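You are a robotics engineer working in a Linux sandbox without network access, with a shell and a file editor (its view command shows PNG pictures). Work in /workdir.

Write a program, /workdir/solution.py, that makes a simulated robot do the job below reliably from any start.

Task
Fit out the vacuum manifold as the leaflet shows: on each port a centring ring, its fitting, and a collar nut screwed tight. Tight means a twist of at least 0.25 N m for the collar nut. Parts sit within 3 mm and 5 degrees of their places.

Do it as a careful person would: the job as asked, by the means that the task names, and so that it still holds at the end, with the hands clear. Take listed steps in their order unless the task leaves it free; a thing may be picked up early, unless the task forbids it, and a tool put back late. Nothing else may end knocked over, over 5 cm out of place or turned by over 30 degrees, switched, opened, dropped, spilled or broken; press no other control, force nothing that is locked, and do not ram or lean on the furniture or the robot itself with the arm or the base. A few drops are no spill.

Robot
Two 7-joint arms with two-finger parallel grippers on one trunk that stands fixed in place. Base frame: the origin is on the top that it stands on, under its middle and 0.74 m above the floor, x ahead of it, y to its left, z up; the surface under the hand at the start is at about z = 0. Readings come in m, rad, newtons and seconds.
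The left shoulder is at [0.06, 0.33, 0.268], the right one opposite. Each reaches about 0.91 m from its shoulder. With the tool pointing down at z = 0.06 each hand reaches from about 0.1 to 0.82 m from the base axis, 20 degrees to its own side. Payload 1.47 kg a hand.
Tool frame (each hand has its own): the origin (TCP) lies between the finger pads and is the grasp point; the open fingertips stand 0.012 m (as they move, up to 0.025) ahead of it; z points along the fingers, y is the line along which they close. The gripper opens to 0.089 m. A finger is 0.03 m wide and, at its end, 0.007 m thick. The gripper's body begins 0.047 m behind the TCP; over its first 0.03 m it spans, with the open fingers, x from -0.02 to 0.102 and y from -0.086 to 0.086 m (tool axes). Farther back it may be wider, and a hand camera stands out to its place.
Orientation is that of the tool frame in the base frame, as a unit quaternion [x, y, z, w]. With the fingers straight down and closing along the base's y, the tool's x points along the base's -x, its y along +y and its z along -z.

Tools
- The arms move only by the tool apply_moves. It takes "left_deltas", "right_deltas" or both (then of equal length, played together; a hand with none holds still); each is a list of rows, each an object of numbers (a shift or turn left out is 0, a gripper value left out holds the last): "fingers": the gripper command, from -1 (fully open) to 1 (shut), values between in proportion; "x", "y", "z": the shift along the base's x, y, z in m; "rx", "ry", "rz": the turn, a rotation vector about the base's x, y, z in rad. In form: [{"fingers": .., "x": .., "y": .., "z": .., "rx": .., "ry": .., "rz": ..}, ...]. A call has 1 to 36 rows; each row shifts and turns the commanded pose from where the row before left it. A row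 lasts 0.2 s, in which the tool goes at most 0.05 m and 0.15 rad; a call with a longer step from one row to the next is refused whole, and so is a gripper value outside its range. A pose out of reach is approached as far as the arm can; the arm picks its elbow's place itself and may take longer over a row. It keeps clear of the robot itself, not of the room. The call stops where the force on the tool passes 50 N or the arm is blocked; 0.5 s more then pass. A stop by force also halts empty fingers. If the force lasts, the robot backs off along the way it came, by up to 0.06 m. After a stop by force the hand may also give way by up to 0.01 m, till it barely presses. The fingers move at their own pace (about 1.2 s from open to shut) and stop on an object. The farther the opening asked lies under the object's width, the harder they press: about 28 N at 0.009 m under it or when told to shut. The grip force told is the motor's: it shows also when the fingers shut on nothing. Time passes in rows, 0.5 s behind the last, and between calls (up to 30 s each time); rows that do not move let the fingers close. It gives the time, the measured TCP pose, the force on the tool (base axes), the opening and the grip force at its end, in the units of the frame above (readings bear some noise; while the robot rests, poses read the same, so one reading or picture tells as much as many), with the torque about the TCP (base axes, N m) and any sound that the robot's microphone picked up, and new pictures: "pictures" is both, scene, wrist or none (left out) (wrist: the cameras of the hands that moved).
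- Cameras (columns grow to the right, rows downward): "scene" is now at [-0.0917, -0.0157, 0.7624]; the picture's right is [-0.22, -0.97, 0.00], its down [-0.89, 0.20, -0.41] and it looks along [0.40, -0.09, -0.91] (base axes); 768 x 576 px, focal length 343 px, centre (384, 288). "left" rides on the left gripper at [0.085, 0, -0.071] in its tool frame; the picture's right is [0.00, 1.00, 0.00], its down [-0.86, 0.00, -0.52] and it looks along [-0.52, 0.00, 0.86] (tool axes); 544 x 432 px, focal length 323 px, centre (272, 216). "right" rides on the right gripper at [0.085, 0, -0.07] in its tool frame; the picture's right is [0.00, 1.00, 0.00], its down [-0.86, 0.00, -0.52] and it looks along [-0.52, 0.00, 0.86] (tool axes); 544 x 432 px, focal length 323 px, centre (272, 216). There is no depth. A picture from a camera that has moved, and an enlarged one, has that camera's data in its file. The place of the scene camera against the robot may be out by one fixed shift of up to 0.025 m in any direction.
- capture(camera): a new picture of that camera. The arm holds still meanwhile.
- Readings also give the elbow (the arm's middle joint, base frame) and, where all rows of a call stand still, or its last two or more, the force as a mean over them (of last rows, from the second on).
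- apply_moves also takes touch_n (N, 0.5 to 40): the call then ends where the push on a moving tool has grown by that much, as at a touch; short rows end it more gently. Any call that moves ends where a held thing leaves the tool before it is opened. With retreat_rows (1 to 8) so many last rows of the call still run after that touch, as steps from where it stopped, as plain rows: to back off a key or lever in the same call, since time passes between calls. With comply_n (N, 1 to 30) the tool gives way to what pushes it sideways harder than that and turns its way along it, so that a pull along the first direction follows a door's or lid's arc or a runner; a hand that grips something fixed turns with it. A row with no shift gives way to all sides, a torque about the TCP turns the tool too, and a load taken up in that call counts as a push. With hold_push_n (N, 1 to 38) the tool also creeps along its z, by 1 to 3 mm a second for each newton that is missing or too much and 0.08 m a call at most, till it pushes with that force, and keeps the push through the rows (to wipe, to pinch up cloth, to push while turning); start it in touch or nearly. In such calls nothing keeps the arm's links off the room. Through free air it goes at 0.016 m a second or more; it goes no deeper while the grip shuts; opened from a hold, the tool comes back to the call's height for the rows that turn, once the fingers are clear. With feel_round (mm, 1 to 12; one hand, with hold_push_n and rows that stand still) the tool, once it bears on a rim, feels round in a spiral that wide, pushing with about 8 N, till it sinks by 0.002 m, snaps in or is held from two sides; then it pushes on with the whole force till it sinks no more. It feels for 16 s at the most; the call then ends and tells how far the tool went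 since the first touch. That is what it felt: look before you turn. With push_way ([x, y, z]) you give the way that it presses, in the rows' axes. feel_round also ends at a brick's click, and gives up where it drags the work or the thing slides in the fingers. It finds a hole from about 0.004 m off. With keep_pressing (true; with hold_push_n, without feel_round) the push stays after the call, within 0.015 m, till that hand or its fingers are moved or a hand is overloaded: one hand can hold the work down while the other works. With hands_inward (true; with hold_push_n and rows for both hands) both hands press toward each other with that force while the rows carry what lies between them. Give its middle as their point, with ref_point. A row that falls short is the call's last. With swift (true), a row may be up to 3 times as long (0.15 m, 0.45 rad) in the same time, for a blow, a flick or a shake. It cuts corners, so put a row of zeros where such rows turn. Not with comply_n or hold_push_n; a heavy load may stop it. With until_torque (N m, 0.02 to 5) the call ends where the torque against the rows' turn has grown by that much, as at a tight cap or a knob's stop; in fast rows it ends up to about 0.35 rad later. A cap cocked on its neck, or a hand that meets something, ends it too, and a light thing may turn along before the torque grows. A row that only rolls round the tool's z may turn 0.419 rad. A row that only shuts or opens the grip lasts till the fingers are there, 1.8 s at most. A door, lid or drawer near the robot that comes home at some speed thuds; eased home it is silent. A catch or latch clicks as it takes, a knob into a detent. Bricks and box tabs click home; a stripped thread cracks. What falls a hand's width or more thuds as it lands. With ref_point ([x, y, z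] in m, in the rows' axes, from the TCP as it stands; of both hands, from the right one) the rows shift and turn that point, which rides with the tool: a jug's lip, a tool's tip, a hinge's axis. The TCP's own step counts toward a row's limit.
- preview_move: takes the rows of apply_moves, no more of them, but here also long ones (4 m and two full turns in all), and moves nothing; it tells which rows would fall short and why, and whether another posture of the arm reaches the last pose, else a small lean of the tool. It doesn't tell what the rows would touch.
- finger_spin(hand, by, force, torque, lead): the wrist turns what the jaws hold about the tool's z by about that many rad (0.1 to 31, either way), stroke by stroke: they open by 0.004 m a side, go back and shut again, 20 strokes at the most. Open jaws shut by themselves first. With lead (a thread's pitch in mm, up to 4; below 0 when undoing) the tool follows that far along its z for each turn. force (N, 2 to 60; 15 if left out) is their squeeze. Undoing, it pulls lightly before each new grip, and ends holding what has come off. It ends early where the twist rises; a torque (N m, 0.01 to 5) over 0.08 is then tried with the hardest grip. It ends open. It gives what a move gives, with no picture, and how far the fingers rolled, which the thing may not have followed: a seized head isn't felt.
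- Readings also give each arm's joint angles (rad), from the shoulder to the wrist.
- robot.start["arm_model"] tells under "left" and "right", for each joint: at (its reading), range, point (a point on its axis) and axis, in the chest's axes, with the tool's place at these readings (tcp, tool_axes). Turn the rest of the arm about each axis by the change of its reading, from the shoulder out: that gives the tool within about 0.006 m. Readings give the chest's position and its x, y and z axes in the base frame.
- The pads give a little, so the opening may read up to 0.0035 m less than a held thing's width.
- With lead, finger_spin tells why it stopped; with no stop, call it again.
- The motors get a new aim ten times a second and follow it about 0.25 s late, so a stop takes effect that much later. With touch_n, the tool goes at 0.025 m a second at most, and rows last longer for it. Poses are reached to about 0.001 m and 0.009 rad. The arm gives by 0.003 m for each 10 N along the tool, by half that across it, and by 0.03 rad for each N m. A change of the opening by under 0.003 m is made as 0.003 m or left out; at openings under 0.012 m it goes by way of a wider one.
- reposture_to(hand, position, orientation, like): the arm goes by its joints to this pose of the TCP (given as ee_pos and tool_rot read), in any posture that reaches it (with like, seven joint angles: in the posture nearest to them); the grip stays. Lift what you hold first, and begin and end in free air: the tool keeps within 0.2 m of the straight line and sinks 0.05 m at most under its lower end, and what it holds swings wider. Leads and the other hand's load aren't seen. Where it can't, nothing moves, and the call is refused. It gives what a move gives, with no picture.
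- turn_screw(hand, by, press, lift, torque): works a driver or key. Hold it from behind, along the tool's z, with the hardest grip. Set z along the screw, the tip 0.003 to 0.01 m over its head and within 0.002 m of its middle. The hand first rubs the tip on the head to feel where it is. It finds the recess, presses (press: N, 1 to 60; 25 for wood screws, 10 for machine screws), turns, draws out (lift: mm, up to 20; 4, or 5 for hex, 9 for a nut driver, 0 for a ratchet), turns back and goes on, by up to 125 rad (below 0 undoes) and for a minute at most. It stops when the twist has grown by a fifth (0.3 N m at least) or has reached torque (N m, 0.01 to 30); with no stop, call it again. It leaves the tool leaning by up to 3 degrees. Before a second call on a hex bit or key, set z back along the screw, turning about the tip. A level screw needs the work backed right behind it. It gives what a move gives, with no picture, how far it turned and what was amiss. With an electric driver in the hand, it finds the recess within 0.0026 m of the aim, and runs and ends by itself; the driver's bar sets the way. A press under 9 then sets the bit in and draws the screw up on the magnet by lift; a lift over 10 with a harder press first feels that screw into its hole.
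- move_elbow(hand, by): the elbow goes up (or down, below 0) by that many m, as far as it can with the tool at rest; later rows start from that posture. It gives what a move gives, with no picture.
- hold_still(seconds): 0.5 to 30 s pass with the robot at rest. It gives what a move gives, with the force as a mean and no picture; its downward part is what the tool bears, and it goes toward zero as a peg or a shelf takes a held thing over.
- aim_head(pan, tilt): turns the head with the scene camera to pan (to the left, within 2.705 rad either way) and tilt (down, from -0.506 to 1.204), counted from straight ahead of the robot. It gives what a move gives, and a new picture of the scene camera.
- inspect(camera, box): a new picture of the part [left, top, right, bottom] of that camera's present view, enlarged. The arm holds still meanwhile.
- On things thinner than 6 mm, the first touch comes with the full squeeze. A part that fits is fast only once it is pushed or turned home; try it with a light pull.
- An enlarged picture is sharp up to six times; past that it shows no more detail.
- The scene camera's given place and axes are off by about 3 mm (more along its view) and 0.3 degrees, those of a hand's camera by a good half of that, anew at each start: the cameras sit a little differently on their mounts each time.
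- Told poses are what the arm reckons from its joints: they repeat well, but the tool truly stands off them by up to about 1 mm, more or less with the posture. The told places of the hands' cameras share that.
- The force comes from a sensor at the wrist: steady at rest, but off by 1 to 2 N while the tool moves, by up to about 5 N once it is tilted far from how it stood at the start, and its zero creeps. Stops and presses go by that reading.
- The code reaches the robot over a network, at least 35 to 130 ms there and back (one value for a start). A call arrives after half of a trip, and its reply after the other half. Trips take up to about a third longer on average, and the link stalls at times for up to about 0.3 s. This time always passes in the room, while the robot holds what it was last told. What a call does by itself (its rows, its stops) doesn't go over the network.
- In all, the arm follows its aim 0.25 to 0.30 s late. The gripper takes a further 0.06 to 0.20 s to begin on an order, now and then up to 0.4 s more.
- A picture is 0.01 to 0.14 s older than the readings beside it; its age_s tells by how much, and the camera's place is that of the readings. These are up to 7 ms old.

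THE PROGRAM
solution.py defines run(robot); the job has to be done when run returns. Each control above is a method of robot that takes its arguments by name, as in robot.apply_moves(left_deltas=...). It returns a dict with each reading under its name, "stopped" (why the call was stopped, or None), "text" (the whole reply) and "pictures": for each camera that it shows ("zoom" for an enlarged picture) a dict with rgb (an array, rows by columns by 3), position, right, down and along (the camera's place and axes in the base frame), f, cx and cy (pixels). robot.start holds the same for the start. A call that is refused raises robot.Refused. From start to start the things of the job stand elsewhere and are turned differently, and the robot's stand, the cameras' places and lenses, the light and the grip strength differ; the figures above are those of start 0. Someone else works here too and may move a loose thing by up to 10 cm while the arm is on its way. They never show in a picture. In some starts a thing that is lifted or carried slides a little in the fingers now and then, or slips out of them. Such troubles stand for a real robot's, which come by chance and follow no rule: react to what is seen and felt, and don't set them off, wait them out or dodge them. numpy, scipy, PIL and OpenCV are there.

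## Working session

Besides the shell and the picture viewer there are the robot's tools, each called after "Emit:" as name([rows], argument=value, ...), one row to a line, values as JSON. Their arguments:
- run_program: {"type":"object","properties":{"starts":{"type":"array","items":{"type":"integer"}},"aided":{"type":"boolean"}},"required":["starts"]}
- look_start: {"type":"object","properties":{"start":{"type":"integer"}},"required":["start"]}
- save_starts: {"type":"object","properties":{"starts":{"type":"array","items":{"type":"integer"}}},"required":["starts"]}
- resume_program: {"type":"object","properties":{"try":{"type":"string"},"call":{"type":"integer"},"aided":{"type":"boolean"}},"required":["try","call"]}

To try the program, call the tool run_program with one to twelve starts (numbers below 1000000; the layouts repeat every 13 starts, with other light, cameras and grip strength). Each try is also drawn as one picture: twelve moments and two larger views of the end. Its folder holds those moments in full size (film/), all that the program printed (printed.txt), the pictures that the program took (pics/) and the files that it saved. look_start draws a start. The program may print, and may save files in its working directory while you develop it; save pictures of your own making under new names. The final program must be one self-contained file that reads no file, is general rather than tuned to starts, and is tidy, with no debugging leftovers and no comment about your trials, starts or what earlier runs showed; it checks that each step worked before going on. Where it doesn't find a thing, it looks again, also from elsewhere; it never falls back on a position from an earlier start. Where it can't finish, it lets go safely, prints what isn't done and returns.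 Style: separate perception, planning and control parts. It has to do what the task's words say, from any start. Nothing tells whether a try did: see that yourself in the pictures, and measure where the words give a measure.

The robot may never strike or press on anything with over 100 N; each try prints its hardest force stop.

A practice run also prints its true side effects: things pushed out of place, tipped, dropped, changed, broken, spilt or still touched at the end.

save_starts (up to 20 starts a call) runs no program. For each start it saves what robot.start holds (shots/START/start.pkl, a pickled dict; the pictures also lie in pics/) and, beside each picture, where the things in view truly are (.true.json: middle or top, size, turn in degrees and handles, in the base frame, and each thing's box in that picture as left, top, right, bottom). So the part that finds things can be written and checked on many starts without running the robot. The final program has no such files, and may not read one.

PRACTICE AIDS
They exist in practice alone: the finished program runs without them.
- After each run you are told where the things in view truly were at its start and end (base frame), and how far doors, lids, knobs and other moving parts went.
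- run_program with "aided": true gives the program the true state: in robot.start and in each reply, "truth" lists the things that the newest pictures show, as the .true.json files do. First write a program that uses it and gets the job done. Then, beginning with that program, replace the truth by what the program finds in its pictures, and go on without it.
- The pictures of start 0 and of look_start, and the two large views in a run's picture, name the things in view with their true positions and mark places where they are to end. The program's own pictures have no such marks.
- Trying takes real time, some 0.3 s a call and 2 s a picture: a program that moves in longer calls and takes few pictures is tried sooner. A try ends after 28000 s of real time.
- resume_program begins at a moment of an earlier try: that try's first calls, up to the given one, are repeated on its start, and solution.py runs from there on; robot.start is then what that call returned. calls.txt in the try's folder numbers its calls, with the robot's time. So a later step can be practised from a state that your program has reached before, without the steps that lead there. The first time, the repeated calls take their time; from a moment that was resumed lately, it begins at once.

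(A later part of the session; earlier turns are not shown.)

```bash
cd /workdir; ls; wc -l src/*; cat build.sh; cat dev/wrap.py; cat dev/ed.py; cat dev/lg.py
```

```text
build.sh
dev
mont.py
pics
runs
shots
solution.py
src
src_v0
start0
view
  261 src/p0_geometry.py
  626 src/p1_perception.py
  239 src/p2_planning.py
  138 src/p3_control.py
  408 src/p4_job.py
 1672 total
#!/bin/bash
# build.sh [final]  : final file, or with the development wrapper (+ extra files)
cd /workdir
python3 - "$@" <<'PY'
import sys,glob
s="\n\n".join(open(f).read() for f in sorted(glob.glob('src/p*.py')))
open('dev/clean.py','w').write(s)
if sys.argv[1:]!=['final']: s+=open('dev/wrap.py').read()+"".join(open(f).read() for f in sys.argv[1:])
compile(s,'solution.py','exec'); open('solution.py','w').write(s); print(len(s.splitlines()),'lines')
PY


# ---------------- development wrapper (not part of the final file)
import pickle, time, traceback
_LOG = []; _T = [0.0]; _TRUTH = {}; _TXT = []
import builtins
def print(*a):
    s = " ".join(map(str, a)); _TXT.append(s)
    if not s.startswith(("[", " ")): builtins.print(s[:110] if "Traceback" not in s else s[-900:])
def _mm(v): return np.round(np.asarray(v) * 1000, 1).tolist()
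def _fmt(a):
    if isinstance(a, Part): return f"<{a.shape.name.split()[-1]} {_mm(a.pose.p)} ax{np.round(a.pose.axis, 3).tolist()} l{a.likeness:.2f} s{a.support:.2f}>"
    if isinstance(a, Shape): return a.name.split()[-1]
    if isinstance(a, Arm): return a.side
    if isinstance(a, Goal): return f"<goal {a.arm.side} {_mm(a.pose.p)} st{np.round(a.arm.reach.stance(a.pose), 2).tolist()} c{a.cost:.2f}>"
    if isinstance(a, Pose): return f"<pose {_mm(a.p)}>"
    if isinstance(a, (bool, np.bool_, int, str)) or a is None: return str(a)
    if isinstance(a, float): return f"{a:.4f}"
    if isinstance(a, (list, tuple)) and len(a) < 5: return "[" + ",".join(map(_fmt, a)) + "]"
    return "."
def _trace(owner, name, before=False, extra=None):
    f = globals().get(name) if owner is None else getattr(owner, name, None)
    if f is None: return
    def g(*a, **k):
        args = " ".join(s for s in map(_fmt, a) if s != ".")
        if before: print(f"[{_T[0]:.0f} #{len(_LOG)}] > {name} {args}")
        t = time.process_time(); r = f(*a, **k); t = time.process_time() - t
        if not before: print(f"[{_T[0]:.0f} #{len(_LOG)}]    {name} {args} -> {_fmt(r)} {extra(*a) if extra else ''}" + (f" cpu{t:.1f}" if t > 2 else ""))
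        return r
    if owner is None: globals()[name] = g
    else: setattr(owner, name, g)
def _st(arm): return f"tcp{_mm(arm.tool.p)} F{arm.force.tolist()} op{arm.opening} sq{arm.squeeze}" + (f" held{_fmt(arm.held)}" if arm.load else "")
for _n in ("pick_up", "set_down", "put_on", "turn_nut", "study_ports", "back_off", "finish", "lose"): _trace(Job, _n, True)
_trace(Job, "approach"); _trace(Job, "line_up"); _trace(Job, "lower_onto", extra=lambda j, *a: _st(j.arm))
_trace(Job, "confirm")
_trace(Arm, "grip", extra=lambda a, *b: _st(a)); _trace(Arm, "spin", extra=lambda a, *b: _st(a))
_trace(None, "find_held"); _trace(Manifold, "uppermost", extra=lambda m, v, p: f"home{_mm(m.home(p, PORT).middle[:2])}")
_trace(Eye, "calibrate", extra=lambda e, s, f: f"n{len(s)} {_mm(e.correction.p)} {_mm(rotation_vector(e.correction.R))}")
_SEEN = set()
def _news(job, *a):
    now = set(job.scene.loose); s = " ".join(["+" + _fmt(p) for p in now - _SEEN] + ["-" + _fmt(p.shape) for p in _SEEN - now])
    _SEEN.clear(); _SEEN.update(now); return s
_trace(Job, "look", extra=_news)
class _Proxy:
    def __init__(s, robot): s._r = robot; s.Refused = robot.Refused; s.start = {k: v for k, v in robot.start.items() if k != "truth"}
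    def __getattr__(s, name):
        def call(**k):
            try: r = getattr(s._r, name)(**k)
            except s.Refused as e:
                print("   REFUSED", name, e); _LOG.append((name, k, str(e))); raise
            keep = dict(r)
            if r.get("pictures"): keep["pictures"] = {c: {**p, "rgb": cv2.imencode(".png", p["rgb"])[1]} for c, p in r["pictures"].items()}
            if name != "preview_move": keep["text"] = r["text"][-400:]
            _LOG.append((name, k, keep)); _T[0] = r.get("time_s", _T[0])
            if r.get("stopped") and "as was asked" not in r["stopped"]: print(f"[{_T[0]:.0f} #{len(_LOG)}]    STOP", name, r["stopped"])
            for key in r:
                if "sound" in key or "heard" in key or key in ("fingers rolled", "strokes"): print(f"[{_T[0]:.0f} #{len(_LOG)}]      {key}: {r[key]}")
            if name == "preview_move" and "every row" not in r["text"]: print("      PREVIEW", r["text"][:230].replace("\n", " "))
            return {a: b for a, b in r.items() if a != "truth"}
        return call
_run = run
def run(robot):
    proxy = _Proxy(robot); t = time.time()
    if len(proxy.start.get("pictures") or {}) < 2: proxy.start["pictures"] = {c: robot.capture(camera=c)["pictures"][c] for c in ("left", "right")}
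    try: _run(proxy)
    except Exception: print(traceback.format_exc())
    finally:
        print(f"sim {_T[0]} real {time.time() - t:.0f} cpu {time.process_time():.0f} calls {len(_LOG)} pics {sum(n in ('capture', 'inspect') for n, _, _ in _LOG)}")
        pickle.dump((proxy.start, _LOG), open("log.pkl", "wb")); open("trace.txt", "w").write("\n".join(_TXT))
class Ed:
    def __init__(s,f): s.f='/workdir/src/'+f; s.s=open(s.f).read()
    def rep(s,a,b):
        assert s.s.count(a)==1,(s.s.count(a),a); s.s=s.s.replace(a,b); s.save()
    def between(s,a,b,new):
        assert s.s.count(a)==1,(s.s.count(a),a); i=s.s.index(a); j=s.s.index(b,i+1) if b else len(s.s); s.s=s.s[:i]+new+s.s[j:]; s.save()
    def save(s): open(s.f,'w').write(s.s)
G,P,N,C,J=(Ed(f) for f in('p0_geometry.py','p1_perception.py','p2_planning.py','p3_control.py','p4_job.py'))
import sys,json,pickle,time,glob
sys.path.insert(0,'/workdir/dev'); from clean import *; import clean as S
def load(run):
    f=glob.glob(f'/workdir/runs/{int(run):03d}_*/log.pkl')[0]
    return pickle.load(open(f,'rb'))
def state(L,n):
    for k in range(n-1,-1,-1):
        if isinstance(L[k][2],dict) and 'left_ee_pos' in L[k][2]: return L[k][2]
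    return START[0]
START=[None]
def toolof(st,c): return Pose(np.array(st[c+'_ee_pos']),Rotation.from_quat(st[c+'_tool_rot']).as_matrix())
def pic(L,n):
    name,k,r=L[n-1]; p=dict(next(iter(r['pictures'].values()))); p['rgb']=cv2.imdecode(p['rgb'],1); return p
def getview(L,n,corr=None):
    """view of call number n (1-based); gives view, tool, opening"""
    name,k,r=L[n-1]; c=k['camera']; st=state(L,n); eye=Eye()
    if corr is not None: eye.correction=Pose(np.array(corr[:3])/1000,turn(np.array(corr[3:])/1000))
    for j in range(n,0,-1):
        if L[j-1][0]=='capture' and L[j-1][1]['camera']==c:
            b=bench_colour(pic(L,j)['rgb'])
            if b is not None: eye.bench=b; break
    return eye.view(pic(L,n),toolof(st,c),st[c+'_opening'],True),toolof(st,c),st[c+'_opening']
def draw(v,parts=(),txt='',gamma=.7,mask=True):
    im=(255*(v.rgb/255.)**gamma); 
    if mask: im[~v.open]=im[~v.open]*0.75+(0,20,0)
    im=im.astype(np.uint8)
    for part,col in zip(parts,[(255,0,0),(0,255,0),(0,255,255),(255,0,255)]*5):
        for q in traced(v,part.shape,part.pose)[1]: cv2.circle(im,(int(round(q[0])),int(round(q[1]))),1 if v.camera.f>500 else 0,col,-1)
    cv2.putText(im,txt,(2,14),0,0.5,(255,255,0)); return im
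def tile(ims,cols,out='/workdir/view/a.png',s=1):
    ims=[cv2.resize(i,None,fx=s,fy=s,interpolation=cv2.INTER_AREA) for i in ims]
    h=max(i.shape[0] for i in ims); w=max(i.shape[1] for i in ims); rows=-(-len(ims)//cols)
    M=np.zeros((rows*h,cols*w,3),np.uint8)
    for k,i in enumerate(ims): M[k//cols*h:k//cols*h+i.shape[0],k%cols*w:k%cols*w+i.shape[1]]=i
    cv2.imwrite(out,M[...,::-1])
def truth(L,n,name=None,near=None,r=0.05):
    return [(t['name'],t['centre'],t['tilt']) for t in L[n-1][2].get('truth',[]) if (name is None or name in t['name']) and (near is None or norm(level(np.array(t['centre'])-near))<r)]
def mm(v): return np.round(np.asarray(v)*1000,1).tolist()
def fmt(a): return f"<{a.shape.name.split()[-1]} {mm(a.pose.p)} ax{np.round(a.pose.axis, 3).tolist()} l{a.likeness:.2f} s{a.support:.2f}>"
import re
def load(run,start=None):
    d=glob.glob(f'/workdir/runs/{int(run):03d}_start{"*" if start is None else start}')[0]
    st,L=pickle.load(open(d+'/log.pkl','rb')); txt=open((glob.glob(d+'/trace.txt')+[d+'/printed.txt'])[0]).read(); CORR.clear(); side=None; START[0]=st
    for l in txt.splitlines():
        if '> study_ports' in l: side=l.split()[-1]
        if ' calibrate ' in l: CORR[side]=[float(x) for x in re.findall(r'-?\d+\.\d+',re.split(r' n\d+ ',l)[1])][:6]
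    return st,L,txt
CORR={}
_gv=getview
def getview(L,n): return _gv(L,n,CORR.get(L[n-1][1]['camera']))
def lines(txt,key): return [(int(re.search(r'#(\d+)',l).group(1)),l) for l in txt.splitlines() if key in l and '#' in l]
SH={s.name.split()[-1]:s for s in (*LOOSE_SHAPES,PORT)}
def parts_in(l): return [Part(SH[m[0]],Pose(np.array(eval(m[1]))/1000,swing(Z,unit(np.array(eval(m[2])))))) for m in re.findall(r'<(\w+) (\[[^\]]*\]) ax(\[[^\]]*\])',l)]
def show(L,a,b,side):
    for n in range(a,b+1):
        name,k,r=L[n-1]
        if name=='preview_move': continue
        rows=k.get(side+'_deltas',[])
        print(n,name,len(rows),mm([sum(x.get(c,0) for x in rows) for c in 'xyz']),{a:b for a,b in k.items() if 'deltas' not in a and a!='box'},r.get('time_s'),r.get(side+'_ee_pos'),r.get(side+'_ft_force'),r.get(side+'_opening'),(r['stopped'] or '')[:75],[(t['name'][-6:],t['centre'],t['tilt']) for t in r.get('truth',[]) if t['centre'][2]>0.07 and t['name'] in [s.name for s in LOOSE_SHAPES] and norm(level(np.array(t['centre'])-state(L,n)[side+'_ee_pos']))<0.03])
```

```bash
cd /workdir; cat src/p0_geometry.py src/p1_perception.py
```

```text
"""Fit out the vacuum manifold: a centring ring, a fitting and a tight collar nut on each port.

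The file has five parts: geometry, perception, planning, control and the job itself.
Lengths are in metres and angles in radians, but part outlines are in millimetres.
"""
import copy
import itertools
from contextlib import suppress
from dataclasses import dataclass, field, replace
from functools import cached_property, lru_cache

import cv2
import numpy as np
from scipy import ndimage
from scipy.optimize import least_squares
from scipy.spatial.transform import Rotation

# ======================================================================================
# Geometry: poses, the parts and the gripper
# ======================================================================================

X, Y, Z = np.eye(3)


def turn(vector):
    return Rotation.from_rotvec(vector).as_matrix()


def rotation_vector(matrix):
    return Rotation.from_matrix(matrix).as_rotvec()


def norm(vectors):
    return np.linalg.norm(vectors, axis=-1)


def unit(vectors):
    return vectors / np.maximum(norm(vectors), 1e-12)[..., None]


def wrap(angle):
    return (angle + np.pi) % (2 * np.pi) - np.pi


def heading(angle):
    return np.stack([np.cos(angle), np.sin(angle), np.zeros_like(angle)], -1)


def bearing(vector):
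    return np.arctan2(vector[1], vector[0])


def level(vector):
    return vector * (1, 1, 0)


def angle_between(a, b):
    return np.arctan2(norm(np.cross(a, b)), a @ b)


def swing(a, b):
    """The shortest rotation that takes direction a to direction b."""
    axis = np.cross(a, b)
    return turn((unit(axis) if norm(axis) > 1e-9 else X) * angle_between(a, b))


def grid(*axes):
    return np.stack(np.meshgrid(*axes, indexing="ij"), -1).reshape(-1, len(axes))


def ramp(values, zero, one):
    return np.clip((values - zero) / (one - zero), 0, 1)


@dataclass(eq=False)
class Pose:
    p: np.ndarray
    R: np.ndarray = field(default_factory=lambda: np.eye(3))

    def __matmul__(self, other):
        if isinstance(other, Pose):
            return Pose(self.R @ other.p + self.p, self.R @ other.R)
        return other @ self.R.T + self.p

    def inverse(self):
        back = np.linalg.inv(self.R)
        return Pose(-back @ self.p, back)

    def shifted(self, by):
        return Pose(self.p + by, self.R)

    def turned(self, matrix, about):
        return Pose(about + matrix @ (self.p - about), matrix @ self.R)

    @property
    def axis(self):
        return self.R[:, 2]


BENCH, BLACK, DARK, BRASS, BLUE, PALE, MIRROR = range(7)


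class Shape:
    """A solid of revolution about z with its foot at z = 0.

    Each outline row holds a radius, a height, the finish of the face that runs on to the
    next row, and whether this corner shows as a line even where it is no silhouette.
    `cue` is the finish to search for. `grip` holds the gripped diameter, the height of the
    grip on the axis and how far the fingertips reach past that point.
    """

    def __init__(self, name, cue, grip, outline):
        self.name, self.cue = name, cue
        self.width, self.waist, self.overlap = grip[0] / 1000, Z * grip[1] / 1000, grip[2] / 1000
        rows = np.array(outline, float)
        self.corners = rows[:, :2] / 1000
        self.sides = np.roll(self.corners, -1, 0) - self.corners
        self.normals = unit(self.sides[:, ::-1] * (1, -1))
        self.finish, self.creased = rows[:, 2].astype(int), rows[:, 3] > 0
        self.radius, self.height = self.corners.max(0)
        self.middle = Z * self.height / 2
        self.extent = np.hypot(self.radius, self.height / 2)
        spokes = heading(np.linspace(0, 2 * np.pi, 16, endpoint=False))
        outer = cv2.convexHull(self.corners.astype(np.float32))[:, 0]
        self.hull = np.concatenate([spokes * r + Z * z for r, z in outer if r > 0])

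    def cast(self, eye, rays):
        """For each ray the multiple of it at which it meets the solid, and the face it meets."""
        (r, z), (dr, dz) = self.corners.T, self.sides.T
        dx, dy, up = rays.T[:, :, None]
        flat = dz == 0
        with np.errstate(all="ignore"):
            slope = dr / dz
            base = r + slope * (eye[2] - z)
            a = dx * dx + dy * dy - (slope * up) ** 2
            b = eye[0] * dx + eye[1] * dy - base * slope * up
            c = eye[0] ** 2 + eye[1] ** 2 - base ** 2
            t = np.where(flat, (z - eye[2]) / up, (-b - np.sign(dz) * np.sqrt(b * b - a * c)) / a)
            along = np.where(flat, (np.hypot(eye[0] + t * dx, eye[1] + t * dy) - r) / dr,
                             (eye[2] + t * up - z) / dz)
            t = np.where((along >= 0) & (along <= 1) & (t > 0), t, np.inf)
        return t.min(1), t.argmin(1)

    def lines(self, eye, spacing=0.0015):
        """Points on the creases and silhouettes that show from `eye`, and their tangents."""
        points, tangents = [], []
        for k, (r, z) in enumerate(self.corners):
            spokes = heading(np.linspace(0, 2 * np.pi, int(2 * np.pi * r / spacing), endpoint=False))
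            sight = np.c_[spokes @ eye - r, np.full(len(spokes), eye[2] - z)]
            shows = self.creased[k] | ((sight @ self.normals[k] > 0) != (sight @ self.normals[k - 1] > 0))
            points.append(spokes[shows] * r + Z * z)
            tangents.append(np.cross(Z, spokes[shows]))
            dr, dz = self.sides[k]
            grazing = (r + (eye[2] - z) * dr / dz) / (norm(eye[:2]) + 1e-9) if dz > 0.0025 else 1
            for side in (-1, 1) if abs(grazing) < 1 else ():
                spoke = heading(bearing(eye) + side * np.arccos(grazing))
                foot, edge = spoke * r + Z * z, spoke * dr + Z * dz
                count = int(norm(np.cross(edge, unit(eye - foot))) / spacing)
                points.append(foot + np.outer((np.arange(count) + 0.5) / max(count, 1), edge))
                tangents.append(np.tile(unit(edge), (count, 1)))
        points, tangents = np.concatenate(points), np.concatenate(tangents)
        reach, _ = self.cast(eye, points - eye)
        seen = (1 - reach) * norm(points - eye) < 0.0005
        return points[seen], tangents[seen]


FLANGE = [(0, 5, MIRROR, 0), (13.8, 5, MIRROR, 0), (13.8, 0, MIRROR, 1), (18, 0, MIRROR, 1),
          (18, 8, PALE, 1), (11, 8, MIRROR, 0)]
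RING = Shape("centring ring", BLACK, (36, 7, 3.5), [
    (9.9, 0, PALE, 1), (11.65, 0, MIRROR, 1), (12.6, 1, MIRROR, 0), (12.6, 4, BLACK, 0),
    (16.5, 4, BLACK, 0), (18, 5.5, BLACK, 0), (18, 8.5, BLACK, 0), (16.5, 10, BLACK, 0),
    (12.6, 10, MIRROR, 0), (12.6, 13, MIRROR, 0), (11.65, 14, PALE, 1), (9.9, 14, MIRROR, 1)])
PLUG = Shape("vent plug", DARK, (25.5, 33, 11), FLANGE + [
    (11, 14.5, BRASS, 0), (12, 14.5, BRASS, 1), (12, 29, BRASS, 0), (6, 29, BRASS, 0),
    (6, 34.7, DARK, 0), (12.7, 34.7, DARK, 0), (12.7, 45.5, DARK, 0), (12, 47, DARK, 0),
    (3.1, 47.4, BRASS, 1), (0, 47.4, MIRROR, 0)])
SENSOR = Shape("vacuum sensor", BLUE, (27, 33, 11), FLANGE + [
    (11, 14.5, BLUE, 0), (12.4, 14.5, BLUE, 0), (13.4, 15.5, BLUE, 0), (13.4, 26.5, PALE, 1),
    (13.4, 37, BLUE, 1), (13.4, 48.5, BLUE, 0), (11.9, 50, BLUE, 0), (6, 50, DARK, 1),
    (6, 52.5, DARK, 0), (0, 52.5, MIRROR, 0)])
NOZZLE = Shape("hose nozzle", PALE, (16, 31, 11), FLANGE + [
    (11, 14.5, PALE, 0), (8, 14.5, MIRROR, 0), (8.2, 46.5, MIRROR, 0), (6.5, 48.5, PALE, 1),
    (5.1, 48.5, BLACK, 1), (0, 48.5, MIRROR, 0)])
NUT = Shape("collar nut", BRASS, (50, 13, 6), [
    (21, 0, BRASS, 1), (24.3, 0, BRASS, 1), (25, 0.8, BRASS, 0), (25, 25.2, BRASS, 0),
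    (24.3, 26, BRASS, 1), (15, 26, MIRROR, 1), (15, 23, BRASS, 0), (21, 23, BRASS, 0)])
PORT = Shape("port", BLACK, (40, 8, 0), [
    (0, 0, MIRROR, 0), (20, 0, MIRROR, 0), (20, 15, MIRROR, 0), (19, 16, PALE, 1),
    (13.8, 16, BLACK, 1), (13.8, 1, BLACK, 0), (0, 1, MIRROR, 0)])

FITTINGS = {"VENT": PLUG, "GAUGE": SENSOR, "HOSE": NOZZLE}
LOOSE_SHAPES = (RING, PLUG, SENSOR, NOZZLE, NUT)
PORTS = range(len(FITTINGS))
PORT_SPACING = 0.090
TUBE_HEIGHT = 0.038
PORT_TOP = 0.076
# The height of each part's foot over the bench when it is home.
SEAT = {PORT: PORT_TOP - PORT.height, RING: 0.072, PLUG: 0.082, SENSOR: 0.082, NOZZLE: 0.082,
        NUT: 0.067}
THREAD_PITCH = 0.002
THREAD_LENGTH = 0.006

FULL_OPENING = 0.089
FINGER_HALF_WIDTH = 0.015


def fingertip(opening):
    """How far the fingertips stand ahead of the TCP; they swing forward as they shut."""
    return np.interp(opening, (0.022, 0.036, 0.049, 0.067, 0.089),
                     (0.025, 0.0241, 0.0228, 0.0194, 0.012))


def finger_boxes(opening):
    """Low and high corners, in the tool frame, of the boxes round the fingers and their links."""
    tip, inner, half = fingertip(opening), opening / 2, FINGER_HALF_WIDTH + 0.0005
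    one_side = np.array([[(-half, inner, tip - 0.040), (half, inner + 0.007, tip)],
                         [(-0.009, inner, tip - 0.040), (0.009, inner + 0.013, tip - 0.008)],
                         [(-0.014, inner, tip - 0.056), (0.014, inner + 0.022, tip - 0.040)],
                         [(-0.014, inner, -0.085), (0.014, 0.053 + 0.75 * inner, tip - 0.056)]])
    return np.concatenate([one_side, one_side * (1, -1, 1)])


BODY_BOXES = np.array([[(-0.026, -0.052, -0.080), (0.026, 0.052, -0.047)],
                       [(-0.034, -0.052, -0.150), (0.034, 0.052, -0.080)],
                       [(-0.040, -0.045, -0.220), (0.040, 0.045, -0.150)],
                       [(-0.058, -0.022, -0.125), (-0.030, 0.022, -0.078)],
                       [(0.030, -0.006, -0.125), (0.075, 0.006, -0.085)],
                       [(0.070, -0.014, -0.100), (0.108, 0.014, -0.062)]])


@dataclass(eq=False)
class Block:
    """A box with rounded upright edges; without length and width it is a cylinder."""
    pose: Pose
    height: float
    radius: float = 0.0
    half_sides: tuple = (0.0, 0.0)

    def distance(self, points):
        local = (points - self.pose.p) @ self.pose.R
        aside = norm(np.maximum(abs(local[..., :2]) - self.half_sides, 0)) - self.radius
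        return np.maximum(aside, abs(local[..., 2] - self.height / 2) - self.height / 2)

    @property
    def middle(self):
        return self.pose @ (Z * self.height / 2)

    @property
    def hull(self):
        spokes = heading((np.arange(16) + 0.5) * np.pi / 8)
        foot = spokes * self.radius + np.sign(spokes) * (*self.half_sides, 0)
        return self.pose @ np.concatenate([foot, foot + Z * self.height])


# The camera post with its foot and bracket, and the bases of the arms.
ROBOT_STAND = [Block(Pose(np.array([0.0, 0.0, 0.0])), 0.09, radius=0.05),
               Block(Pose(np.array([-0.01, 0.0, 0.09])), 0.017, half_sides=(0.09, 0.026)),
               Block(Pose(np.array([-0.008, 0.0, 0.1])), 0.7, half_sides=(0.023, 0.015)),
               *(Block(Pose(np.array([0.06, y, 0.0])), 0.33, radius=0.063) for y in (0.33, -0.33))]
# The room that the shoulders may take up as they turn.
SHOULDERS = [Block(Pose(np.array([0.06, y, 0.2])), 0.3, radius=0.13) for y in (0.33, -0.33)]
# ======================================================================================
# Perception: finding and measuring the round parts in the hand cameras' pictures
# ======================================================================================

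FIXED = 1e-6  # the slack of a quantity that is taken as known


def log_colours(rgb):
    """Lightness, warmth and greenness; exposure and colour cast only add constants to them."""
    r, g, b = np.moveaxis(np.log(rgb + 4), -1, 0)
    return np.stack([(r + g + b) / 3, r - b, g - (r + b) / 2], -1)


def bench_colour(rgb):
    """The log colour of the blue-grey bench, or None if too little of it shows."""
    small = cv2.resize(rgb.astype(np.float32), None, fx=0.25, fy=0.25, interpolation=cv2.INTER_AREA)
    colours = log_colours(small).reshape(-1, 3)
    light, warm, green = colours.T
    bluish = colours[(warm > -0.65) & (warm < -0.04) & (abs(green - 0.03) < 0.08) & (light > 3.6)]
    if len(bluish) < 0.12 * len(colours):
        return None
    warmth = np.percentile(bluish[:, 1], 12)
    for _ in range(4):
        alike = bluish[np.argsort(abs(bluish[:, 1] - warmth))[:len(colours) // 10]]
        warmth = np.median(alike[:, 1])
    return np.median(bluish[abs(bluish[:, 1] - warmth) < 0.1], 0)


@dataclass(eq=False)
class Camera:
    """A pinhole camera; the columns of its pose are right, down and along."""
    pose: Pose
    f: float
    centre: np.ndarray
    size: tuple

    def depth(self, points):
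        return (points - self.pose.p) @ self.pose.axis

    def project(self, points):
        local = (points - self.pose.p) @ self.pose.R
        return self.centre + self.f * local[..., :2] / np.maximum(local[..., 2:], 1e-3)

    def rays(self, pixels):
        flat = (pixels - self.centre) / self.f
        return flat @ self.pose.R[:, :2].T + self.pose.axis

    def at_height(self, pixels, z):
        rays = self.rays(pixels)
        return self.pose.p + rays * (z - self.pose.p[2]) / np.minimum(rays[..., 2:], -1e-3)

    def cover(self, solids, margin=0):
        """The mask of the pixels that convex solids, each given by its points, take up."""
        mask = np.zeros(self.size, np.uint8)
        for points in solids:
            if self.depth(points).min() > 0.005:
                outline = cv2.convexHull(np.round(self.project(points)).astype(np.int32))
                cv2.fillConvexPoly(mask, outline, 1)
        return cv2.dilate(mask, np.ones((2 * margin + 1,) * 2, np.uint8)) > 0

    def past_fingers(self, tool, opening):
        """The mask of the pixels that the fingers leave free."""
        boxes = [tool @ grid(*box.T) for box in finger_boxes(opening)]
        return ~self.cover(boxes, int(0.008 * self.f))


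def look_up(image, pixels):
    """The image's values at these pixels, zero outside of it."""
    column, row = np.moveaxis(np.round(pixels).astype(int), -1, 0)
    inside = (row >= 0) & (row < image.shape[0]) & (column >= 0) & (column < image.shape[1])
    return image[row * inside, column * inside] * inside


class View:
    """One picture, with the finishes and the edges that show in it."""

    def __init__(self, rgb, camera, bench, open_pixels):
        self.rgb, self.camera, self.bench = rgb.astype(np.float32), camera, bench
        self.open = open_pixels

    def without(self, solids):
        """The same picture with the pixels of these solids left out."""
        view = copy.copy(self)
        view.open = self.open & ~self.camera.cover(solids, int(0.006 * self.camera.f))
        return view

    def shows(self, points):
        return look_up(self.open, self.camera.project(points))

    @cached_property
    def colours(self):
        return np.moveaxis(log_colours(cv2.GaussianBlur(self.rgb, (0, 0), 0.8)) - self.bench, -1, 0)

    @cached_property
    def finishes(self):
        """For each finish, how well each pixel agrees with it, from 0 to 1."""
        light, warm, green = self.colours
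        brass = ramp(warm, 0.42, 0.62) * ramp(green, 0.01, 0.08)
< truncated lines 360-594 >
...rned), key=lambda part: part.merit)
    return best


PLAUSIBLE, CERTAIN = 1.0, 1.5  # merits of a part in a whole picture and in an enlarged one


def find_parts(view, shape, poses):
    """All that looks like a part of this shape, in the attitude and at the height of one of the poses."""
    matches = [best_match(view, shape, poses, blob) for blob in blobs(view, shape.cue, (poses[0] @ shape.middle)[2])]
    return distinct(part for part in matches if part.merit > PLAUSIBLE)


def distinct(parts):
    """The best of each bunch of parts that claim the same room."""
    kept = []
    for part in sorted(parts, key=lambda part: -part.merit):
        if all(norm(part.middle - other.middle) > 0.03 for other in kept):
            kept.append(part)
    return kept


def find_held(view, tool, load, opening):
    """The load, in the tool frame, after any sliding or swinging between the fingers."""
    shape = load.shape
    roundness, squash = (opening / RING.width, 0.02) if shape is RING else (1, FIXED)
    hand = tool @ Pose(np.zeros(3), np.diag([1, roundness, 1]))

    def fitted(pose, slack):
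        pose, support = fit_edges(view, shape, hand @ pose, slack, tool.R, 0.004, squash)
        pose = tool.inverse() @ pose
        return Part(shape, Pose(pose.p, swing(Z, unit(pose.axis))), support=support)

    moved = Part(shape, load.pose, support=0.0)
    for pitch, slide in sorted(grid(np.arange(-3, 4) * 0.15, (0, 0.005, 0.01)), key=lambda way: norm(way / (30, 1))):
        guess = load.pose.turned(turn(Y * pitch), load.pose @ shape.waist).shifted(Z * slide)
        moved = max(moved, fitted(guess, (0.004, 0.003, 0.002, 0.002, 0.1, FIXED)), key=lambda part: part.support)
        if moved.support > 0.8:
            break
    if abs(moved.middle[2] - load.middle[2]) > 0.0018 or angle_between(moved.pose.axis, load.pose.axis) > 0.035:
        return moved
    start = load.pose.shifted(level(moved.middle - load.middle))
    return fitted(start, (0.004, 0.003, FIXED, FIXED, FIXED, FIXED))


def lettering(word, width, height):
    """The word in dark capitals of this size on a pale ground."""
    sheet = np.zeros((120, 480), np.uint8)
    cv2.putText(sheet, word, (10, 100), cv2.FONT_HERSHEY_SIMPLEX, 3, 255, 10)
    left, top, wide, high = cv2.boundingRect(sheet)
    ink = cv2.resize(sheet[top:top + high, left:left + wide], (width, height), interpolation=cv2.INTER_AREA)
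    return cv2.GaussianBlur(255 - np.pad(ink, 3).astype(np.float32), (0, 0), 1)


class Manifold:
    """The manifold, with its origin under the middle port and y along the row of ports."""

    def __init__(self, pose):
        self.pose = pose
        self.stacks = [[PORT] for _ in FITTINGS]
        self.label_scores = np.zeros((len(FITTINGS), len(FITTINGS)))

    @classmethod
    def among(cls, ports):
        """The manifold, if three of the things that look like ports stand in a row as its ports do."""
        places = sorted((level(port.middle) for port in ports), key=lambda place: -place[1])
        for first, middle, last in itertools.permutations(places, 3):
            if abs(norm(first - last) - 2 * PORT_SPACING) < 0.01 and norm(first + last - 2 * middle) < 0.015:
                return cls(Pose((first + last) / 2, turn(Z * (bearing(first - last) - np.pi / 2))))
        return None

    def layers(self, port):
        """All that belongs on this port, from the bottom up."""
        return [PORT, RING, FITTINGS[self.names[port]], NUT]

    def missing(self):
        """The ports and shapes of the parts that are not yet home, in the leaflet's order."""
        return [(port, self.layers(port)[layer]) for layer in (1, 2, 3)
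                for port, stack in enumerate(self.stacks) if layer >= len(stack)]

    def home(self, port, shape):
        """The part as it sits on this port when it is home."""
        return Part(shape, Pose(self.pose @ np.array([0, (1 - port) * PORT_SPACING, SEAT[shape]])))

    def stack(self, port):
        return [self.home(port, shape) for shape in self.stacks[port]]

    def body(self):
        """Blocks for the plate, the labels and saddles on it, the tube and its end flanges."""
        plate = [Block(self.pose, height, half_sides=(half, 0.131)) for height, half in ((0.009, 0.036), (0.015, 0.031), (0.03, 0.025))]
        tube = [Block(self.pose @ Pose(np.array([0, start, TUBE_HEIGHT]), swing(Z, Y)), length, radius)
                for start, length, radius in ((-0.131, 0.01, 0.028), (-0.121, 0.242, 0.02), (0.121, 0.01, 0.028))]
        return plate + tube

    def towers(self, finished=False):
        """Blocks round the ports and all that stands or is to stand on them, which is slim above the nuts."""
        blocks = []
        for port in PORTS:
            stack = self.layers(port) if finished else self.stacks[port]
            foot = Pose(level(self.home(port, PORT).middle) + Z * TUBE_HEIGHT)
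            top, radius = max(SEAT[shape] + shape.height for shape in stack), max(shape.radius for shape in stack)
            blocks += [Block(foot, min(top, SEAT[NUT] + NUT.height) - TUBE_HEIGHT, radius),
                       Block(foot, top - TUBE_HEIGHT, SENSOR.width / 2)]
        return blocks

    def port_under(self, part):
        """The port on which the part lies, if any."""
        for port in PORTS:
            if part.middle[2] > PORT_TOP and norm(level(part.middle - self.home(port, PORT).middle)) < 0.025:
                return port
        return None

    def past_fitting(self, view, port):
        """The view without the body of this port's fitting, which hides some of its nut."""
        fitting = self.home(port, self.layers(port)[2])
        return view.without([fitting.pose @ (fitting.shape.hull * (0.75, 0.75, 0.8) + Z * 0.011)])

    def match(self, view, port, shape):
        """What the view shows of such a part, upright on this port."""
        return best_match(view, shape, [self.home(port, shape).pose])

    def uppermost(self, view, port):
        """The part that lies on top on this port, however it lies."""
        matches = []
        for shape in self.layers(port)[:len(self.stacks[port]) + 1]:
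            home = self.home(port, shape)
            perched = [home.pose.turned(swing(Z, axis), home.middle).shifted(Z * 0.005) for axis in (Z, *leaning(0.2, 6))]
            for poses in ([home.pose], perched):
                matches.append(best_match(self.past_fitting(view, port) if shape is NUT else view, shape, poses,
                                          refine=match_freely))
        return max(matches, key=lambda part: part.merit - 0.5 * part.tilt)

    def read_labels(self, view):
        """Rate each name against each of the sloping labels on the camera's side."""
        side = np.sign((self.pose.inverse() @ view.camera.pose.p)[0])
        down, right = np.array([0.75 * side, 0, -0.66]), side * Y
        rows, columns = np.arange(-0.016, 0.016, 0.0005), np.arange(-0.03, 0.03, 0.0005)
        for port, scores in enumerate(self.label_scores):
            points = grid(rows, columns) @ [down, right] + (0.03 * side, (1 - port) * PORT_SPACING, 0.014)
            pixels = view.camera.project(self.pose @ points).reshape(len(rows), -1, 2)
            label = cv2.remap(view.rgb.mean(2), pixels.astype(np.float32), None, cv2.INTER_CUBIC)
            for k, word in enumerate(FITTINGS):
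                for width, height in itertools.product(range(80, 94, 2), (16, 19, 22)):
                    fit = cv2.matchTemplate(label, lettering(word, width, height), cv2.TM_CCOEFF_NORMED)
                    scores[k] = max(scores[k], fit.max())

    @property
    def names(self):
        """The ports' names by their labels, or None while these are not legible."""
        order = max(itertools.permutations(PORTS), key=lambda order: self.label_scores[PORTS, order].sum())
        return [list(FITTINGS)[k] for k in order] if self.label_scores[PORTS, order].mean() > 0.55 else None


class Eye:
    """A hand camera: makes views of its pictures and learns how it truly sits on its mount."""

    MOUNT_SLACK = np.array([0.0015, 0.0015, 0.002, 0.003, 0.003, 0.003])

    def __init__(self):
        self.correction = Pose(np.zeros(3))
        self.calibrated = False
        self.bench = np.array([4.5, -0.3, 0.03])

    def view(self, picture, tool, opening, enlarged=False):
        axes = Rotation.from_matrix(np.c_[picture["right"], picture["down"], picture["along"]])
        camera = Camera(Pose(np.array(picture["position"]), axes.as_matrix()) @ self.correction, picture["f"],
                        np.array([picture["cx"], picture["cy"]]) - 0.5, picture["rgb"].shape[:2])
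        bench = None if enlarged else bench_colour(picture["rgb"])
        if bench is not None:
            self.bench = bench
        return View(picture["rgb"], camera, self.bench, camera.past_fingers(tool, opening))

    def calibrate(self, sightings, frame):
        """Fit the mount to sightings, each a camera pose, a landmark and where that seemed to be.

        The landmarks are given in a level frame that is roughly known; gives it as it then is.
        """
        told = [pose @ self.correction.inverse() for pose, _, _ in sightings]
        sights = [pose.inverse() @ seen for pose, _, seen in sightings]
        marks = np.array([mark for _, mark, _ in sightings])

        def mount_and_frame(x):
            slip = x[:6] * self.MOUNT_SLACK
            return Pose(slip[:3], turn(slip[3:])), frame @ Pose(level(x[6:]) / 1000, turn(Z * x[6:] / 100))

        def misfit(x):
            correction, placed = mount_and_frame(x)
            eyes = np.array([pose @ correction.p for pose in told])
            rays = np.array([pose @ correction @ sight for pose, sight in zip(told, sights)]) - eyes
            points = eyes + rays * ((marks - eyes) / rays[:, 2:])[:, 2:]
            return np.r_[(points - placed @ marks)[:, :2].ravel() / 0.0004, x[:6]]

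        self.correction, placed = mount_and_frame(least_squares(misfit, np.zeros(9), loss="soft_l1", f_scale=2).x)
        self.calibrated = True
        return placed


class BenchMap:
    """For each cell of the bench, how tall an unknown thing there could be and how well it was searched."""

    CELL, TALLEST = 0.01, 0.28
    CORNER, SIZE = np.array([-0.3, -1.2, 0.0]), (130, 240)

    def __init__(self):
        self.cells = (self.CORNER + self.CELL * grid(*map(np.arange, self.SIZE), [0])).reshape(*self.SIZE, 3)
        self.ceiling = np.full(self.SIZE, self.TALLEST)
        self.unsearched = np.ones(self.SIZE)
        for block in ROBOT_STAND:
            self.ceiling[block.distance(self.cells + Z * block.pose.p[2]) < 0.02] = 0

    def at(self, layer, points):
        return look_up(layer, (points - self.CORNER)[..., 1::-1] / self.CELL)

    def carve(self, view, known):
        """Lower the ceiling to every line of sight that reaches the bare bench."""
        bare = ndimage.binary_erosion(view.bare_bench(known), iterations=2)
        for height in np.arange(0, self.TALLEST, 0.02):
            if height < view.camera.pose.p[2] - 0.08:
                free = look_up(bare, view.camera.project(self.cells + Z * height))
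                self.ceiling[free] = np.minimum(self.ceiling[free], height)
        searched = self.in_sight(view.camera, view.open, self.cells)
        empty = look_up(bare, view.camera.project(self.cells))
        self.unsearched[searched] *= np.where(empty, 0.05, 0.5)[searched]

    @staticmethod
    def in_sight(camera, open_pixels, cells):
        """Whether a part on each cell would show whole, and large enough to be known."""
        return (look_up(open_pixels, camera.project(cells)) & look_up(open_pixels, camera.project(cells + Z * 0.05))
                & (norm(cells - camera.pose.p) < min(0.56, 1.6 * camera.pose.p[2])))


class Scene:
    """All that is known of the bench: the manifold, the loose parts and the free room.

    `astray` holds, for each shape of which a part went missing, where that was last known to be.
    """

    def __init__(self):
        self.manifold, self.ports, self.loose, self.map, self.astray = None, [], [], BenchMap(), {}

    def parts(self, shape):
        return [part for part in self.loose if part.shape is shape]

    def blocks(self):
        """The known things on the bench."""
        fixed = self.manifold.body() + self.manifold.towers() if self.manifold else []
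        return fixed + [part.block for part in self.loose]

    def forget(self, part):
        self.loose = [known for known in self.loose if known is not part]

    def lose(self, part):
        """Note that the part may now lie anywhere, and any way up."""
        self.forget(part)
        self.map.unsearched[:] = 1
        self.astray[part.shape] = part.middle

    def attitudes(self, shape):
        return [resting(shape, Z)] + (fallen_poses(shape) if shape in self.astray else [])

    def observe(self, view, magnify):
        """Bring all up to date from a view; `magnify` gives an enlarged view of some points."""
        if not self.manifold:
            self.ports = distinct(self.ports + find_parts(view, PORT, [Pose(Z * SEAT[PORT])]))
            self.manifold = Manifold.among(self.ports)
        bench = view.without([block.hull for block in self.manifold.towers()] if self.manifold else [])
        seen = distinct(part for shape in LOOSE_SHAPES for part in find_parts(bench, shape, self.attitudes(shape)))
        self.loose = [part for part in self.loose if not self.has_gone(bench, part)]
        for part in seen:
            if bench.shows(part.hull).mean() > 0.7:
                self.note(part, magnify)
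        self.map.carve(view, [block.hull for block in self.blocks()])

    @staticmethod
    def has_gone(view, part):
        if not view.shows(part.hull).all() or norm(part.middle - view.camera.pose.p) > 0.3:
            return False
        return Template(view.camera, part.shape, part.pose, False).likeness(view, np.zeros((1, 3)))[0] < 0.15

    def note(self, part, magnify):
        """Move a known part to where it now shows, or take up a new one after a closer look."""
        for known in self.parts(part.shape):
            if norm(known.middle - part.middle) < 0.01 and angle_between(known.pose.axis, part.pose.axis) < 0.3:
                known.pose = known.pose.shifted(level(part.middle - known.middle))
                return
        view = magnify(part.hull)
        blob = view.camera.project(Template(view.camera, part.shape, part.pose, False).anchor)
        upright = best_match(view, part.shape, [resting(part.shape, Z)], blob)
        part = best_match(view, part.shape, [part.pose, *self.attitudes(part.shape)], blob)
        if part.tilt < 0.1:
            part = upright
        rivals = [known for known in self.loose if norm(known.middle - part.middle) < 0.03]
        if part.merit > max([CERTAIN] + [rival.merit for rival in rivals if rival.shape is not part.shape]):
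            self.loose = [known for known in self.loose if known not in rivals] + [part]
```

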